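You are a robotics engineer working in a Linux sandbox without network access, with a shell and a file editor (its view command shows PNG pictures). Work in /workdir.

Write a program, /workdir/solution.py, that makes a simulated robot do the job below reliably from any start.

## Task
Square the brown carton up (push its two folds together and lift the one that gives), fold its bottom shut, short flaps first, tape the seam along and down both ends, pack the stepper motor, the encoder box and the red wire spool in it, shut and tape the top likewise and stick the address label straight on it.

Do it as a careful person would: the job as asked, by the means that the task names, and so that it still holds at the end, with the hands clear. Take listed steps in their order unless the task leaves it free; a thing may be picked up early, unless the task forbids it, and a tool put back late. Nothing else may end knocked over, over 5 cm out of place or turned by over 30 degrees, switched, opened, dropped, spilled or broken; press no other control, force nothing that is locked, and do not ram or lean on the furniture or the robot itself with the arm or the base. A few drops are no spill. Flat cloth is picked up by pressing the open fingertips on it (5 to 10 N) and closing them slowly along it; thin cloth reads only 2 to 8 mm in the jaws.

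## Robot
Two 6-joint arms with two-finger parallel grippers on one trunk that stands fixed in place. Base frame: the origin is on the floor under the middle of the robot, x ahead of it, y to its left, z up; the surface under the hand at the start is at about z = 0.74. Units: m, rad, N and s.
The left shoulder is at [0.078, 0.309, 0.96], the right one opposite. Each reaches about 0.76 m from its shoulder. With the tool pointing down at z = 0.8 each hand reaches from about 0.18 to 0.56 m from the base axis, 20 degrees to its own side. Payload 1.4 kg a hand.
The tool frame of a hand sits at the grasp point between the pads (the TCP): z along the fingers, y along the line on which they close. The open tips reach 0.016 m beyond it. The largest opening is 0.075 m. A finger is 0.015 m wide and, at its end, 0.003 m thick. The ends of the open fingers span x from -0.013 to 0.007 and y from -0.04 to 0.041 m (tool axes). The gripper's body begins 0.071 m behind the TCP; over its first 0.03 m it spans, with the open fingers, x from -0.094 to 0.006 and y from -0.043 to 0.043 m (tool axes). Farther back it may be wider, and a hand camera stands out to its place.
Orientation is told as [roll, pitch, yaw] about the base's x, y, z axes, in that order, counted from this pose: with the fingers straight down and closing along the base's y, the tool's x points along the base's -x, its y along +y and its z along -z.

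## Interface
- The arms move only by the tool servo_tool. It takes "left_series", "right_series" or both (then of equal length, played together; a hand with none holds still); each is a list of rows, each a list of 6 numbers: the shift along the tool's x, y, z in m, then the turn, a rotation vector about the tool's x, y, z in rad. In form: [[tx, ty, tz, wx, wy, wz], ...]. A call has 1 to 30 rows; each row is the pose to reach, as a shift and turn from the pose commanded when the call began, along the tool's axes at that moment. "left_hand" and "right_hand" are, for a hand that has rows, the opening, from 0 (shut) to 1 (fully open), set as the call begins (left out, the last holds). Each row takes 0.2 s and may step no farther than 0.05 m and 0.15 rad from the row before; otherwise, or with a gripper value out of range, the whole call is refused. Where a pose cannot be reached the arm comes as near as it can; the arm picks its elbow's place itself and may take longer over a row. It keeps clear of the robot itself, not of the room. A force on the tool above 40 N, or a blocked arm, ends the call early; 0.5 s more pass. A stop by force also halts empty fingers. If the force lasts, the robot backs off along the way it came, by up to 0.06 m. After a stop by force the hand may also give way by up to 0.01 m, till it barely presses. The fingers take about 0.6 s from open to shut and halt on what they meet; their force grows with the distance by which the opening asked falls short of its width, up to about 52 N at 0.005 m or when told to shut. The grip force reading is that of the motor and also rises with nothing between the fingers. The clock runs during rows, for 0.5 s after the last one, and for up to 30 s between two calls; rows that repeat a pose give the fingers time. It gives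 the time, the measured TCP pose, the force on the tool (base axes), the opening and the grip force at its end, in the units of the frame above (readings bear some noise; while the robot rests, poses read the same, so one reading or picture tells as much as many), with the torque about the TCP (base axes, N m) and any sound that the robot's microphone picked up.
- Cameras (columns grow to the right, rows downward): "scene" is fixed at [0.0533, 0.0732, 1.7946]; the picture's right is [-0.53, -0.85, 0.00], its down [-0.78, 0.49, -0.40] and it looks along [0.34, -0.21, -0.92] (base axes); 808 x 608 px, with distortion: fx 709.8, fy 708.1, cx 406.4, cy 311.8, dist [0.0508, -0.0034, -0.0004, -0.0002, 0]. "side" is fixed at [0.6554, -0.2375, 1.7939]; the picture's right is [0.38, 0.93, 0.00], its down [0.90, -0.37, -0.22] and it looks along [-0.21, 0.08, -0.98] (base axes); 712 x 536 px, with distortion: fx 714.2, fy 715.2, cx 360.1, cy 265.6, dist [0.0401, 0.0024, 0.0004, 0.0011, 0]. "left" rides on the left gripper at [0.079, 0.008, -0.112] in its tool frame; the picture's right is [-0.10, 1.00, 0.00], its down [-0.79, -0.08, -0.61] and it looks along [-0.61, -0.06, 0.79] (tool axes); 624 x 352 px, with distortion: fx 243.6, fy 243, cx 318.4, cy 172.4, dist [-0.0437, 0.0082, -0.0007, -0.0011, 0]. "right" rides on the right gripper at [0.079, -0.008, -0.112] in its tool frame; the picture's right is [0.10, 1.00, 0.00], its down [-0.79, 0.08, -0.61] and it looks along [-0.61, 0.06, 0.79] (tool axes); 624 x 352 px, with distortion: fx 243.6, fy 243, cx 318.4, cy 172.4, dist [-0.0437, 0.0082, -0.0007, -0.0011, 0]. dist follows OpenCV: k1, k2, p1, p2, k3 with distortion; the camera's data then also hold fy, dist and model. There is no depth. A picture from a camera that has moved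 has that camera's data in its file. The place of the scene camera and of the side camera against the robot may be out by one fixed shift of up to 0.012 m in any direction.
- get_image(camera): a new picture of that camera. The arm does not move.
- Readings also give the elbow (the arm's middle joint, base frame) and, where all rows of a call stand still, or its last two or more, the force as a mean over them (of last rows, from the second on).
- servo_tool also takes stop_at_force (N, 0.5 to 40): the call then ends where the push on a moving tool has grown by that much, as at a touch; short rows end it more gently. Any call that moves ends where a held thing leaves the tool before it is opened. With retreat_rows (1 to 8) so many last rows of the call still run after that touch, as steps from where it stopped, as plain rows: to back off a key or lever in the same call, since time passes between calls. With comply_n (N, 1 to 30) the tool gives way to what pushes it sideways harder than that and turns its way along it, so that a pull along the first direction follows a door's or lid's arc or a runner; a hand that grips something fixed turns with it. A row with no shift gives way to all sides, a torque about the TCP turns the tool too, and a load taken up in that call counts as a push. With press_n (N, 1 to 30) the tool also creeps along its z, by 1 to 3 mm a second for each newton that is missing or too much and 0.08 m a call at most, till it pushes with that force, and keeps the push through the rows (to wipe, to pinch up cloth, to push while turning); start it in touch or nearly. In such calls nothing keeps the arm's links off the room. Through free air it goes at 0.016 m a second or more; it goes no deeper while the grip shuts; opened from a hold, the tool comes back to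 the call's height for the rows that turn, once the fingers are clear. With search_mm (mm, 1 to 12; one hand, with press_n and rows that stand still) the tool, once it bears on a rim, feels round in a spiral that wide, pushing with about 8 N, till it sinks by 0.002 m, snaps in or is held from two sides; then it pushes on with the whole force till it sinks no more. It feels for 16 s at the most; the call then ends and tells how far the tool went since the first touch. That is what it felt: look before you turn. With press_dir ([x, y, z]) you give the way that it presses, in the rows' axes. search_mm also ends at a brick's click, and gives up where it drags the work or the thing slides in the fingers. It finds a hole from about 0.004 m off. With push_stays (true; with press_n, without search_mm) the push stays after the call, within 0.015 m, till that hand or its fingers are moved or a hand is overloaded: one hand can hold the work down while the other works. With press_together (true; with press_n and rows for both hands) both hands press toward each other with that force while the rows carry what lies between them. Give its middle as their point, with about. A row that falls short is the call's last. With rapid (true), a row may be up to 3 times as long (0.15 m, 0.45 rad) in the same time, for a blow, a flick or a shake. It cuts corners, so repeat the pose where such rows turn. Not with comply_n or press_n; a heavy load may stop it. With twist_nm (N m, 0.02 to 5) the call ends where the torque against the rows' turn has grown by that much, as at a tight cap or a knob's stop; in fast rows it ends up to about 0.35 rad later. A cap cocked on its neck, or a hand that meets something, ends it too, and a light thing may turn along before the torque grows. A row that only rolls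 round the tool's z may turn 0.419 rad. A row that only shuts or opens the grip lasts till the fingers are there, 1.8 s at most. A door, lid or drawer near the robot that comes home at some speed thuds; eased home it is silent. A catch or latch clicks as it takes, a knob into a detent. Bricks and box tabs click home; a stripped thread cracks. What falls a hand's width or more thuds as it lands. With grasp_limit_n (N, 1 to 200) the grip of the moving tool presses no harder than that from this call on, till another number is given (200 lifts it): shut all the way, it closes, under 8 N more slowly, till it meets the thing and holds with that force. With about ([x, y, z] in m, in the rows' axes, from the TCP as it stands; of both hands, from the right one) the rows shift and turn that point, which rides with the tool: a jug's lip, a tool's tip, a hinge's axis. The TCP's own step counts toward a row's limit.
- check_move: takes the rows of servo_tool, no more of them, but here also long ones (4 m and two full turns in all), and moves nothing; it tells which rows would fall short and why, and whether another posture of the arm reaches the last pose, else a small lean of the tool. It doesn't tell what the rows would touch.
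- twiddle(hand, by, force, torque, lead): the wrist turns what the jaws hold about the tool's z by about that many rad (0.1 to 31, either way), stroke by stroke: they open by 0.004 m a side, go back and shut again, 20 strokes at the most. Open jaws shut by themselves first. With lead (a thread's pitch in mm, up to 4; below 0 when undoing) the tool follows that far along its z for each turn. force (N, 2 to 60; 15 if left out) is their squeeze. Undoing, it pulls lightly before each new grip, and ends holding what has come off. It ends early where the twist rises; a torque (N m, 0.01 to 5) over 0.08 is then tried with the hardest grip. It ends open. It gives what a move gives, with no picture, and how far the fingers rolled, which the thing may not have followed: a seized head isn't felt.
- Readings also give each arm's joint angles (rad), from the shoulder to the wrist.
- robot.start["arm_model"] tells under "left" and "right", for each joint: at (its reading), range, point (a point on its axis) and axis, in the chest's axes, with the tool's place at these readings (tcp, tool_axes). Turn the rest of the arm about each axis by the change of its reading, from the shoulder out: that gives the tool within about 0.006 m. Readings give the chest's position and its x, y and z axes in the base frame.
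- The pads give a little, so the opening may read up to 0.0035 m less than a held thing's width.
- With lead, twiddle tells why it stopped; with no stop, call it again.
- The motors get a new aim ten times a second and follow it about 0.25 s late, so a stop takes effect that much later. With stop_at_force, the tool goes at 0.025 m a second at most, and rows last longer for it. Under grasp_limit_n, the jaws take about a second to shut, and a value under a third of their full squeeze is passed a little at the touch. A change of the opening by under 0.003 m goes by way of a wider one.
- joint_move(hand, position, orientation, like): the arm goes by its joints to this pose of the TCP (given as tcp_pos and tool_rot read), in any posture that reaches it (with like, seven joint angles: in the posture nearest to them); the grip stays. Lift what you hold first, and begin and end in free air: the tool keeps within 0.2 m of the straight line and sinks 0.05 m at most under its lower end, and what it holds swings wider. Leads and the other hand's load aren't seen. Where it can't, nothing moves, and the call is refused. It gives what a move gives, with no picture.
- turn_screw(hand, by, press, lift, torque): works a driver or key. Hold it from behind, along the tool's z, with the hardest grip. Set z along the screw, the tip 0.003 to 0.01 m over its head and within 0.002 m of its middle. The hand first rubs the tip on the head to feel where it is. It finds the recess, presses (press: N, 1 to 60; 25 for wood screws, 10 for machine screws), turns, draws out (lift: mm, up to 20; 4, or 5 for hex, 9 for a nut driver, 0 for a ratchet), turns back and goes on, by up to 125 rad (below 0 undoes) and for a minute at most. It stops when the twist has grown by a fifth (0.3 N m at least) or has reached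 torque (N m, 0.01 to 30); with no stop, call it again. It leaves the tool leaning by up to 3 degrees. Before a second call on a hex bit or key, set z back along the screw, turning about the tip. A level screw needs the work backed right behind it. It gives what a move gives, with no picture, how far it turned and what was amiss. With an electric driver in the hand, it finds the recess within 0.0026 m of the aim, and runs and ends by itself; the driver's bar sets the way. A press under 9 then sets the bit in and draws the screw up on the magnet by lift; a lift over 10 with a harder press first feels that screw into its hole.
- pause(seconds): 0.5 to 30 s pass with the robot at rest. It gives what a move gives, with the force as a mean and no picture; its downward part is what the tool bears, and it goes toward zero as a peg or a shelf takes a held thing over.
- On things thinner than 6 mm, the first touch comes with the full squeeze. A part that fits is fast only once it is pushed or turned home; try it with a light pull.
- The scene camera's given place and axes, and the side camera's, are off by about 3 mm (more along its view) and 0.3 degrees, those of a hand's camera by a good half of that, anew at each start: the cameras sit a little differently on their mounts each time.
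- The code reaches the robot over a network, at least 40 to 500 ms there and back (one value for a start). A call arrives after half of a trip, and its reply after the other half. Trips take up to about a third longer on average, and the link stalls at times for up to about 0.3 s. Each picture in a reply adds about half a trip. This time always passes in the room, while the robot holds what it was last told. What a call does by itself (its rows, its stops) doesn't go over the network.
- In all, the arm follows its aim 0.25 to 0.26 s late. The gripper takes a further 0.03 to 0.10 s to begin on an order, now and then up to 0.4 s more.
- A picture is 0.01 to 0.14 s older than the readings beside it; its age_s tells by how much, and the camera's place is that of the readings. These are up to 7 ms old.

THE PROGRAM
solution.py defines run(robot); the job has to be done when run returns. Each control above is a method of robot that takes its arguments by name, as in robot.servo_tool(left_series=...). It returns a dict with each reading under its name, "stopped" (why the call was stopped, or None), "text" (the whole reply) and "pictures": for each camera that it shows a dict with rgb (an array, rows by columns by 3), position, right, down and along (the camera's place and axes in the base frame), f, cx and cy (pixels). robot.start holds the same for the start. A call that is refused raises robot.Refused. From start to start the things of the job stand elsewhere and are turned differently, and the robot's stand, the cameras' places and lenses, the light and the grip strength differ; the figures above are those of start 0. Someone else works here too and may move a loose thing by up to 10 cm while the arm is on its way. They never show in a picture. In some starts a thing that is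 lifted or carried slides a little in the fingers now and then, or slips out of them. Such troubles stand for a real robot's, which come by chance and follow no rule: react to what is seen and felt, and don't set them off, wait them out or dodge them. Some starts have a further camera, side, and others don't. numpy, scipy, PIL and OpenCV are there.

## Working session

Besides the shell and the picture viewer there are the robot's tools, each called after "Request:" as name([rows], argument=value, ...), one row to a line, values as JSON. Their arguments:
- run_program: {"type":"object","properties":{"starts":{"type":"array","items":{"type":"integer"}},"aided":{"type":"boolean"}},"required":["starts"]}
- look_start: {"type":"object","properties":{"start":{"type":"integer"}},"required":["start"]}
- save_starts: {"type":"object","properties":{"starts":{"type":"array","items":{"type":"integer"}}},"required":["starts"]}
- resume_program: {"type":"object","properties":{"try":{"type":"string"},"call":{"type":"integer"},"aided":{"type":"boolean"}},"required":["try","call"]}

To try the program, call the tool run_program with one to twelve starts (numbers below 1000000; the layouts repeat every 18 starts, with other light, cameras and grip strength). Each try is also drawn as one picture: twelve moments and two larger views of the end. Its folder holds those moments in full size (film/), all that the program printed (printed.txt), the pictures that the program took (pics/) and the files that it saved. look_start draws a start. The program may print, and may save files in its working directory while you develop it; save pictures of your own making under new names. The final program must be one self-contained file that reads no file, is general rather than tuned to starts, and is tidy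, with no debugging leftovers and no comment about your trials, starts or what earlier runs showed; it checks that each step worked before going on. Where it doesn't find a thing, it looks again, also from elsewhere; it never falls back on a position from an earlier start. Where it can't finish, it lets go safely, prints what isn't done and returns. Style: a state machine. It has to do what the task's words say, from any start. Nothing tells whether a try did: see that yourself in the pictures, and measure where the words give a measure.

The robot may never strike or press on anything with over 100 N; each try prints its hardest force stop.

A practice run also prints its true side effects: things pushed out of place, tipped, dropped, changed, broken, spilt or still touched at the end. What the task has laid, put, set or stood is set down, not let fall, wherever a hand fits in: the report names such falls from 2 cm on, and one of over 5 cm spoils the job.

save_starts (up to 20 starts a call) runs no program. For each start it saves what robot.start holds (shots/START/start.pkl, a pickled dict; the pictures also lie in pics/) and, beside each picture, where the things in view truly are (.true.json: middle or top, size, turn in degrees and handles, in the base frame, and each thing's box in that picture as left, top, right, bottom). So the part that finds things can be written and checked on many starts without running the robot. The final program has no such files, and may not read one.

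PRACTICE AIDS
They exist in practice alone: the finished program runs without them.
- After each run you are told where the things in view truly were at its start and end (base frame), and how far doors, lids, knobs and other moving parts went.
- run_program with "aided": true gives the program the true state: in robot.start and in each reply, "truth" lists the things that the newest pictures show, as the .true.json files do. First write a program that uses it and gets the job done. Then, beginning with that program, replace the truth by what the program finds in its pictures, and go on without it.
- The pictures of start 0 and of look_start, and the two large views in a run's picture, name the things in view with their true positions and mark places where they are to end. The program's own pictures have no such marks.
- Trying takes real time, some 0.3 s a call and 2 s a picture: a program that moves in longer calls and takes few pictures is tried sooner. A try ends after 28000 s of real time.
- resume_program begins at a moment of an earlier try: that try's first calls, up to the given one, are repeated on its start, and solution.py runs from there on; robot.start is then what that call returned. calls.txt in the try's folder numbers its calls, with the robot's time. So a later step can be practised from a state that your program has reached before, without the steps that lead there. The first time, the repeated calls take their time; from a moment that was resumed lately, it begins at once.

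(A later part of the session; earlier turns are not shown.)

```bash
cd /workdir && ls src exp tools && wc -l src/*.py
```

```text
exp:
e1.py
e10.py
e11.py
e12.py
e13.py
e14.py
e15.py
e16.py
e17.py
e18.py
e19.py
e2.py
e20.py
e21.py
e22.py
e23.py
e24.py
e25.py
e26.py
e27.py
e3.py
e4.py
e5.py
e6.py
e7.py
e9.py
l1.py
l2.py
lib.py
s1.py
s2.py
w.py

src:
base0.py
bot.py
dev.py
find.py
job.py
kin.py
plan.py
see.py

tools:
base.py
cal1.py
cal2.py
cal3.py
cal4.py
cal5.py
cal6.py
cam.py
fitbox.py
k.py
lay.py
maps.py
mont.py
off.py
orth.py
ov.py
s1.py
s2.py
s3.py
s4.py
sim.py
st.py
t1.py
t2.py
t3.py
t4.py
t5.py
t6.py
t7.py
vis.py
  167 src/base0.py
   97 src/bot.py
   81 src/dev.py
  189 src/find.py
   44 src/job.py
  187 src/kin.py
  121 src/plan.py
  250 src/see.py
 1136 total
```

```bash
cd /workdir && cat src/kin.py src/bot.py src/plan.py
```

```text
import math
from collections import namedtuple
import numpy as np
import cv2
from scipy.spatial.distance import cdist
from scipy.spatial.transform import Rotation

rad, deg = math.radians, math.degrees
EX, EY, EZ = np.eye(3)
R_DOWN = np.diag([-1.0, 1.0, -1.0])
SIDES = ('left', 'right')
OTHER = {'left': 'right', 'right': 'left'}
OUT = {'left': 1, 'right': -1}
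TABLE = 0.74
OPEN = 0.075


def V(*a):
    return np.array(a, float)


def norm(v):
    return float(np.linalg.norm(v))


def unit(v):
    return np.asarray(v, float) / norm(v)


def wrap(a, period=2 * math.pi):
    return (a + period / 2) % period - period / 2


def rot(w):
    return cv2.Rodrigues(np.asarray(w, float))[0]


def rotvec(R):
    return Rotation.from_matrix(R).as_rotvec()


def about(axis, a):
    """The turn about a coordinate axis, for one angle or a stack of them."""
    i, j = (axis + 1) % 3, (axis + 2) % 3
    R = np.zeros(np.shape(a) + (3, 3))
    R[..., axis, axis], R[..., i, i], R[..., j, j], R[..., j, i], R[..., i, j] = 1, np.cos(a), np.cos(a), np.sin(a), -np.sin(a)
    return R


def Rx(a):
    return about(0, a)


def Ry(a):
    return about(1, a)


def Rz(a):
    return about(2, a)


def frame(p=(0, 0, 0), R=np.eye(3)):
    T = np.zeros(np.broadcast_shapes(np.shape(p)[:-1], np.shape(R)[:-2]) + (4, 4))
    T[..., :3, :3], T[..., :3, 3], T[..., 3, 3] = R, p, 1
    return T


def inv(T):
    return frame(-T[:3, :3].T @ T[:3, 3], T[:3, :3].T)


def apply(T, P):
    return np.asarray(P, float) @ T[:3, :3].T + T[:3, 3]


def shifted(T, *d):
    return frame(T[..., :3, 3] + np.ravel(d), T[..., :3, :3])


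def heading(v):
    return math.atan2(v[1], v[0])


def level(a):
    return V(math.cos(a), math.sin(a), 0)


def axes_zy(z, y):
    z = unit(z)
    y = unit(y - z * (z @ y))
    return np.column_stack([np.cross(y, z), y, z])


def tilted(yaw, tilt, roll=0.0):
    """Tool axes that point `tilt` out of the vertical towards the heading `yaw`."""
    return Rz(yaw) @ Ry(-tilt) @ R_DOWN @ Rz(roll)


def tip_at(p, R):
    return frame(np.asarray(p) - 0.016 * R[..., 2], R)


def on_table(x, y, yaw=0.0, lift=0.0):
    return frame([x, y, TABLE + lift], Rz(yaw))


def between(A, B, t):
    w = rotvec(A[:3, :3].T @ B[:3, :3])
    return frame(A[:3, 3] + t * (B[:3, 3] - A[:3, 3]), A[:3, :3] @ rot(t * w))


def gap(A, B):
    return norm(A[:3, 3] - B[:3, 3]), norm(rotvec(A[:3, :3].T @ B[:3, :3]))


class Arm:
    """Closed-form kinematics of one arm: a turntable, three parallel hinges and a two-axis wrist."""
    JOINTS = [0, 1, 3, 4, 5, 6]
    STIFFNESS = V(80, 80, 80, 10, 10, 10)

    def __init__(self, start, side):
        model = start['arm_model'][side]
        chest = frame(start['chest position'], np.array(start['chest axes']).T)
        mirror = math.copysign(1, model['axis'][0][2])
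        self.sign = V(mirror, 1, 1, 1, mirror, mirror)
        q = self.angles(model['at'])
        pts = apply(chest, np.array(model['point'])[self.JOINTS])
        self.lo, self.hi = np.sort([self.angles(ends) for ends in np.array(model['range']).T], axis=0)
        self.hi[2] = min(self.hi[2], rad(156))
        self.base = V(pts[0, 0], pts[0, 1], pts[1, 2])
        flat = (pts - self.base) @ Rz(q[0])
        upper, fore = flat[2] - flat[1], flat[3] - flat[2]
        self.ahead, self.upper, self.fore = flat[1, 0], norm(upper), norm(fore)
        self.bend = math.atan2(fore[0], fore[2]) - q[1] - q[2]
        self.drop = -(Ry(q[1:4].sum() - math.pi).T @ (flat[4] - flat[3]))[2]
        self.wrist = np.zeros(3)
        self.wrist = apply(inv(frame(apply(chest, model['tcp']), self.pose(q)[:3, :3])), self.joints(q)[3])

    def angles(self, readings):
        return self.sign * (np.array(readings)[self.JOINTS] - [0, 0, 0, 0, math.pi / 2, 0])

    def joints(self, q):
        """Shoulder, elbow, wrist hinge and wrist centre, for one set of angles or a stack of them."""
        q = np.asarray(q)
        out = np.stack([np.cos(q[..., 0]), np.sin(q[..., 0]), 0 * q[..., 0]], -1)
        points = [self.base + self.ahead * out]
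        slope = np.cumsum(q[..., 1:4], -1) + [0, self.bend, 0]
        for k, length in enumerate((self.upper, self.fore, self.drop)):
            points.append(points[-1] + length * (out * np.sin(slope[..., k, None]) + EZ * np.cos(slope[..., k, None])))
        return np.array(points)

    def pose(self, q):
        q = np.asarray(q)
        R = about(2, q[..., 0]) @ about(1, q[..., 1:4].sum(-1) - math.pi) @ about(0, -q[..., 4]) @ about(2, -q[..., 5]) @ R_DOWN
        return frame(self.joints(q)[3] - R @ self.wrist, R)

    def solve(self, T):
        """Joint angles for a pose or a stack of poses, and the room (rad) left to the nearest limit."""
        T = np.asarray(T)
        R = T[..., :3, :3]
        w = T[..., :3, 3] + R @ self.wrist - self.base
        q1 = np.arctan2(w[..., 1], w[..., 0])
        out = np.stack([np.cos(q1), np.sin(q1), 0 * q1], -1)
        side = np.stack([-np.sin(q1), np.cos(q1), 0 * q1], -1)
        lateral = np.einsum('...i,...ij->...j', side, R)
        q5 = -np.arcsin(np.clip(lateral[..., 2], -1, 1))
        q6 = np.arctan2(lateral[..., 0], lateral[..., 1])
        pitch = np.arctan2((out * R[..., 2]).sum(-1), R[..., 2, 2]) % (2 * math.pi)
        r = np.hypot(w[..., 0], w[..., 1]) - self.ahead - self.drop * np.sin(pitch)
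        h = w[..., 2] - self.drop * np.cos(pitch)
        c = (r * r + h * h - self.upper ** 2 - self.fore ** 2) / (2 * self.upper * self.fore)
        elbow = np.arccos(np.clip(c, -1, 0.98))
        q2 = np.arctan2(r, h) - np.arctan2(self.fore * np.sin(elbow), self.upper + self.fore * np.cos(elbow))
        q3 = elbow - self.bend
        q = np.stack([q1, q2, q3, pitch - q2 - q3, q5, q6], -1)
        room = np.minimum(q - self.lo, self.hi - q).min(-1)
        return q, np.minimum(room, 4 * (0.97 - c))

    def within(self, q):
        return np.clip(q, self.lo + 0.03, self.hi - 0.03)

    def loaded(self, T, force, point=(0, 0, 0.016)):
        """The aim with which the soft arm stays at T while these points of the hand exert these forces."""
        q = self.solve(T)[0]
        here = apply(self.pose(q), point)
        torque = V(*[np.sum((apply(self.pose(q + d), point) - here) * force) for d in 1e-4 * np.eye(6)]) / 1e-4
        return self.pose(q + torque / self.STIFFNESS)


class Trouble(Exception):
    """A step did not come off."""


class Bot:
    """Absolute, true poses on top of the relative servo_tool rows: readings and aims are corrected by the joints' offsets."""

    def __init__(self, robot):
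        self.robot, self.now = robot, robot.start
        self.arm = {s: Arm(robot.start, s) for s in SIDES}
        self.offset = {s: np.zeros(6) for s in SIDES}
        self.sent = {s: self.reading(s) for s in SIDES}
        self.heard = ''

    def reading(self, side):
        R = Rotation.from_euler('xyz', self.now[side + '_tool_rot']).as_matrix() @ R_DOWN
        return frame(self.now[side + '_tcp_pos'], R)

    def read_angles(self, side):
        return self.arm[side].angles(self.now[side + '_joint angles'])

    def angles(self, side):
        return self.read_angles(side) + self.offset[side]

    def pose(self, side):
        return self.arm[side].pose(self.angles(side))

    def aim(self, side):
        return self.arm[side].pose(self.arm[side].solve(self.sent[side])[0] + self.offset[side])

    def lag(self, side):
        return self.aim(side)[:3, 3] - self.pose(side)[:3, 3]

    def opening(self, side):
        return self.now[side + '_finger_gap']

    def play(self, paths, grips=None, rest=0, **options):
        """Runs through the joint angles, one set a row; a hand whose path is shorter waits at its end."""
        count = max(len(p) for p in paths.values()) + rest
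        rows = {}
        for side, path in paths.items():
            poses = list(self.arm[side].pose(self.arm[side].within(np.array(path) - self.offset[side])))
            rows[side] = poses + poses[-1:] * (count - len(poses))
        for k in range(0, count, 30):
            args = dict(options)
            for side, poses in rows.items():
                steps = [inv(self.sent[side]) @ T for T in poses[k:k + 30]]
                args[side + '_series'] = [[float(x) for x in (*D[:3, 3], *rotvec(D[:3, :3]))] for D in steps]
                if grips and side in grips:
                    args[side + '_hand'] = float(np.clip(grips[side] / OPEN, 0, 1))
            try:
                self.now = self.robot.servo_tool(**args)
            except self.robot.Refused as why:
                raise Trouble('a move was refused: %s' % why)
            self.heard += ''.join(line for line in self.now['text'].split('\n') if line.startswith('heard'))
            if self.now['stopped'] or 'out of reach' in self.now['text']:
                self.sent.update({s: self.reading(s) for s in (SIDES if self.now['stopped'] else rows)})
                raise Trouble('a move ended early: %s' % (self.now['stopped'] or 'out of reach'))
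            self.sent.update({s: poses[k:k + 30][-1] for s, poses in rows.items()})

    def move(self, ways, speed=0.15, **options):
        """Straight lines through the way points; two hands pass theirs at the same time."""
        ways = {s: [w] if np.ndim(w) == 2 else list(w) for s, w in ways.items()}
        rows = {s: [self.aim(s)] for s in ways}
        step, turn = 0.2 * speed, min(0.13, 0.9 * speed)
        for k in range(max(len(w) for w in ways.values())):
            legs = {s: (rows[s][-1], w[min(k, len(w) - 1)]) for s, w in ways.items()}
            count = max(max(d / step, a / turn) for d, a in (gap(*leg) for leg in legs.values()))
            count = max(1, math.ceil(count - 1e-6))
            for s, (A, B) in legs.items():
                rows[s] += [between(A, B, (i + 1) / count) for i in range(count)]
        self.play({s: self.arm[s].solve(np.array(r[1:]))[0] for s, r in rows.items()}, **options)

    def swing(self, ways, speed=0.22, **options):
        """Evenly in the joints through the given sets of angles."""
        paths = {}
        for side, stops in ways.items():
            arm = self.arm[side]
            stops = [arm.solve(self.aim(side))[0]] + list(stops)
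            fine = np.concatenate([np.linspace(a, b, 2 + int(80 * np.abs(b - a).max()))[1:] for a, b in zip(stops, stops[1:])])
            last, paths[side] = self.aim(side), []
            for q, following in zip(fine, arm.pose(fine[1:])):
                d, a = gap(last, following)
                if d > 0.2 * speed or a > 0.135:
                    last = arm.pose(q)
                    paths[side].append(q)
            paths[side].append(fine[-1])
        self.play(paths, **options)

    def grip(self, grips, rows=4, **options):
        self.move({s: self.aim(s) for s in grips}, grips=grips, rest=rows - 1, **options)

    def settle(self, goals, speed=0.1):
        """Takes up what the soft arms lack of these poses."""
        self.move({s: shifted(self.aim(s), T[:3, 3] - self.pose(s)[:3, 3]) for s, T in goals.items()}, speed)


# The hand as balls in the tool frame: x, y, z, radius, and the share of the opening by which the ball moves along y.
FINGER = [(-.004, .013, .003), (.004, .013, .003), (.003, -.002, .004), (-.016, -.002, .004), (0, -.022, .007),
          (-.03, -.02, .006), (-.004, -.045, .011), (-.03, -.045, .011), (-.06, -.045, .008), (-.085, -.052, .008)]
HAND = np.array([(x, s * r, z, r, s / 2) for x, z, r in FINGER for s in (-1, 1)]
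                + [(x, y, -.071, .014, 0) for x in (-.083, -.045, -.005) for y in (-.032, 0, .032)]
                + [(-.044, 0, z, .032, 0) for z in (-.1, -.135, -.166)]
                + [(.025, 0, -.085, .008, 0), (.052, 0, -.1, .008, 0), (.085, 0, -.117, .022, 0)])
LINK_RADII = V(.036, .036, .04, .035, .035, .035, .04)
NO_LOAD = np.zeros((0, 4))


def box(T, *half):
    return inv(T), V(*half)


TRUNK = [box(frame([0, 0, .8]), .125, .42, .07), box(frame([-.02, 0, 1.3]), .06, .06, .6)]
TABLE_TOP = box(frame([.6, -.2, TABLE - .05]), .5, 1, .05)


def distances(points, boxes):
    """From each point to the nearest obstacle: a box, or a set of balls."""
    least = np.full(points.shape[:-1], 1.0)
    for where, size in boxes:
        if len(size) == 3:
            d = np.abs(apply(where, points)) - size
            least = np.minimum(least, np.linalg.norm(np.maximum(d, 0), axis=-1) + np.minimum(d.max(-1), 0))
        else:
            least = np.minimum(least, (cdist(points.reshape(-1, 3), where) - size).min(1).reshape(least.shape))
    return least


def orientations(yaws, tilts, rolls):
    return np.array([tilted(rad(y), rad(t), rad(r)) for y in yaws for t in tilts for r in rolls])


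ANY_WAY = orientations(range(-180, 180, 15), range(10, 81, 10), range(-180, 180, 20))


class Limb:
    """An arm with its hand at some opening and what that carries, as balls."""

    def __init__(self, arm, opening=0.0, load=NO_LOAD):
        self.arm = arm
        self.local = np.r_[HAND[:, :3] + np.outer(HAND[:, 4] * opening, EY), load[:, :3]]
        self.radii = np.r_[HAND[:, 3], load[:, 3], LINK_RADII]
        # The farther a ball lies from the fingertips, the more room it should keep.
        self.room = np.full(len(self.radii), 0.02)
        self.room[:len(HAND)] = np.clip(0.25 * np.hypot(HAND[:, 0], HAND[:, 2] - .016) - 0.002, 0.003, 0.02)
        self.tips = np.r_[HAND[:, 2] > -.01, np.ones(len(load)), 0 * LINK_RADII] > 0

    def balls(self, q):
        poses, (_, _, hinge, wrist) = self.arm.pose(q), self.arm.joints(q)
        hand = np.einsum('nij,mj->nmi', poses[:, :3, :3], self.local) + poses[:, None, :3, 3]
        out = np.stack([np.cos(q[:, 0]), np.sin(q[:, 0]), 0 * q[:, 0]], -1)
        motor, fore = (out * np.sin(a)[:, None] + EZ * np.cos(a)[:, None] for a in (q[:, 1:4].sum(1) - math.pi / 2, q[:, 1] + q[:, 2]))
        links = [wrist + .03 * motor, wrist + .06 * motor] + [hinge - d * fore for d in (0, .06, .12, .18, .24)]
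        return np.concatenate([hand, np.stack(links, 1)], 1)

    def body(self, q):
        """The arm in this posture as an obstacle."""
        return self.balls(q[None])[0], self.radii

    def clearance(self, q, boxes):
        return distances(self.balls(q), boxes) - self.radii

    def rate(self, poses, boxes, touching=True):
        """Joint angles and a mark for each pose: 1 is ample room in the joints and round the hand, 0 is none."""
        q, room = self.arm.solve(np.reshape(poses, (-1, 4, 4)))
        mark = np.minimum(room / 0.3, 1)
        ok = mark > -0.5
        if ok.any() and boxes:
            free = self.clearance(q[ok], boxes) / self.room
            mark[ok] = np.minimum(mark[ok], free[:, ~self.tips if touching else slice(None)].min(1))
        return q, mark

    def chain(self, stations, keep=250):
        """One pose from each station (poses, boxes), so that all are well marked and the joints move little."""
        cost, chains, before = V(0), [[]], None
        for poses, boxes in stations:
            q, mark = self.rate(poses, boxes)
            own = 3 * (1 - mark) ** 2
            top = np.argsort(own, kind='stable')[:max(keep, np.sum(mark > 0.6))]
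            total = cost[:, None] + (np.zeros(len(top)) if before is None else ((before[:, None] - q[top]) ** 2).sum(-1))
            chains = [chains[j] + [(poses[i], mark[i])] for i, j in zip(top, total.argmin(0))]
            cost, before = total.min(0) + own[top], q[top]
        chain = chains[int(cost.argmin())]
        return [T for T, _ in chain], min(m for _, m in chain)

    def route(self, start, goal, boxes):
        """Sets of joint angles that lead from start to goal well clear of the obstacles."""
        ends = np.minimum(self.clearance(np.array([start, goal]), boxes), 0.03)

        def cost(a, b):
            a, b = np.broadcast_arrays(a, b)
            q = a[..., None, :] + np.linspace(0, 1, 12)[:, None] * (b - a)[..., None, :]
            q = q.reshape(-1, 6)
            away = [np.linalg.norm((q - end) * [.5, .5, .4, .2, .2, .1], axis=1)[:, None] for end in (start, goal)]
            need = np.minimum(np.minimum(ends[0] + 0.15 * away[0], ends[1] + 0.15 * away[1]), 0.03)
            lack = np.maximum(need - self.clearance(q, boxes), 0).max(1).reshape(a.shape[:-1] + (-1,)).max(-1)
            return np.linalg.norm((b - a) * [2, 2, 1.5, 1, 1, 1], axis=-1) + 1e4 * lack ** 2, lack

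        def near(q):
            T = self.arm.pose(q)
            steps = [h * EZ - b * T[:3, 2] - r * level(q[0]) for h, b, r in (
                (.06, 0, 0), (.13, 0, 0), (.2, 0, .04), (0, .06, 0), (.06, .08, 0), (.06, 0, .08), (.13, 0, .1), (.25, .05, .1))]
            steps += [V(0, y, h) for y in (-.1, .1) for h in (.03, .14)]
            return np.r_[[q], self.arm.within(self.arm.solve(np.array([shifted(T, d) for d in steps]))[0])]
        if cost(start, goal)[1] < 0.004:
            return [goal]
        first, last = near(start), near(goal)
        for attempt in range(3):
            legs = cost(start, first[:, None]), cost(first[:, None], last), cost(last[None], goal)
            total, lack = sum(c for c, _ in legs), np.maximum(np.maximum(legs[0][1], legs[1][1]), legs[2][1])
            i, j = np.unravel_index(total.argmin(), total.shape)
            if lack[i, j] < 0.012 + 0.006 * attempt:
                return [first[i], last[j], goal]
            shake = np.random.default_rng(attempt).normal(0, 0.35, (2, 16, 6))
            first, last = (np.r_[[q], self.arm.within(q + d)] for q, d in zip((first[i], last[j]), shake))
        raise Trouble('no free way for the arm')
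```

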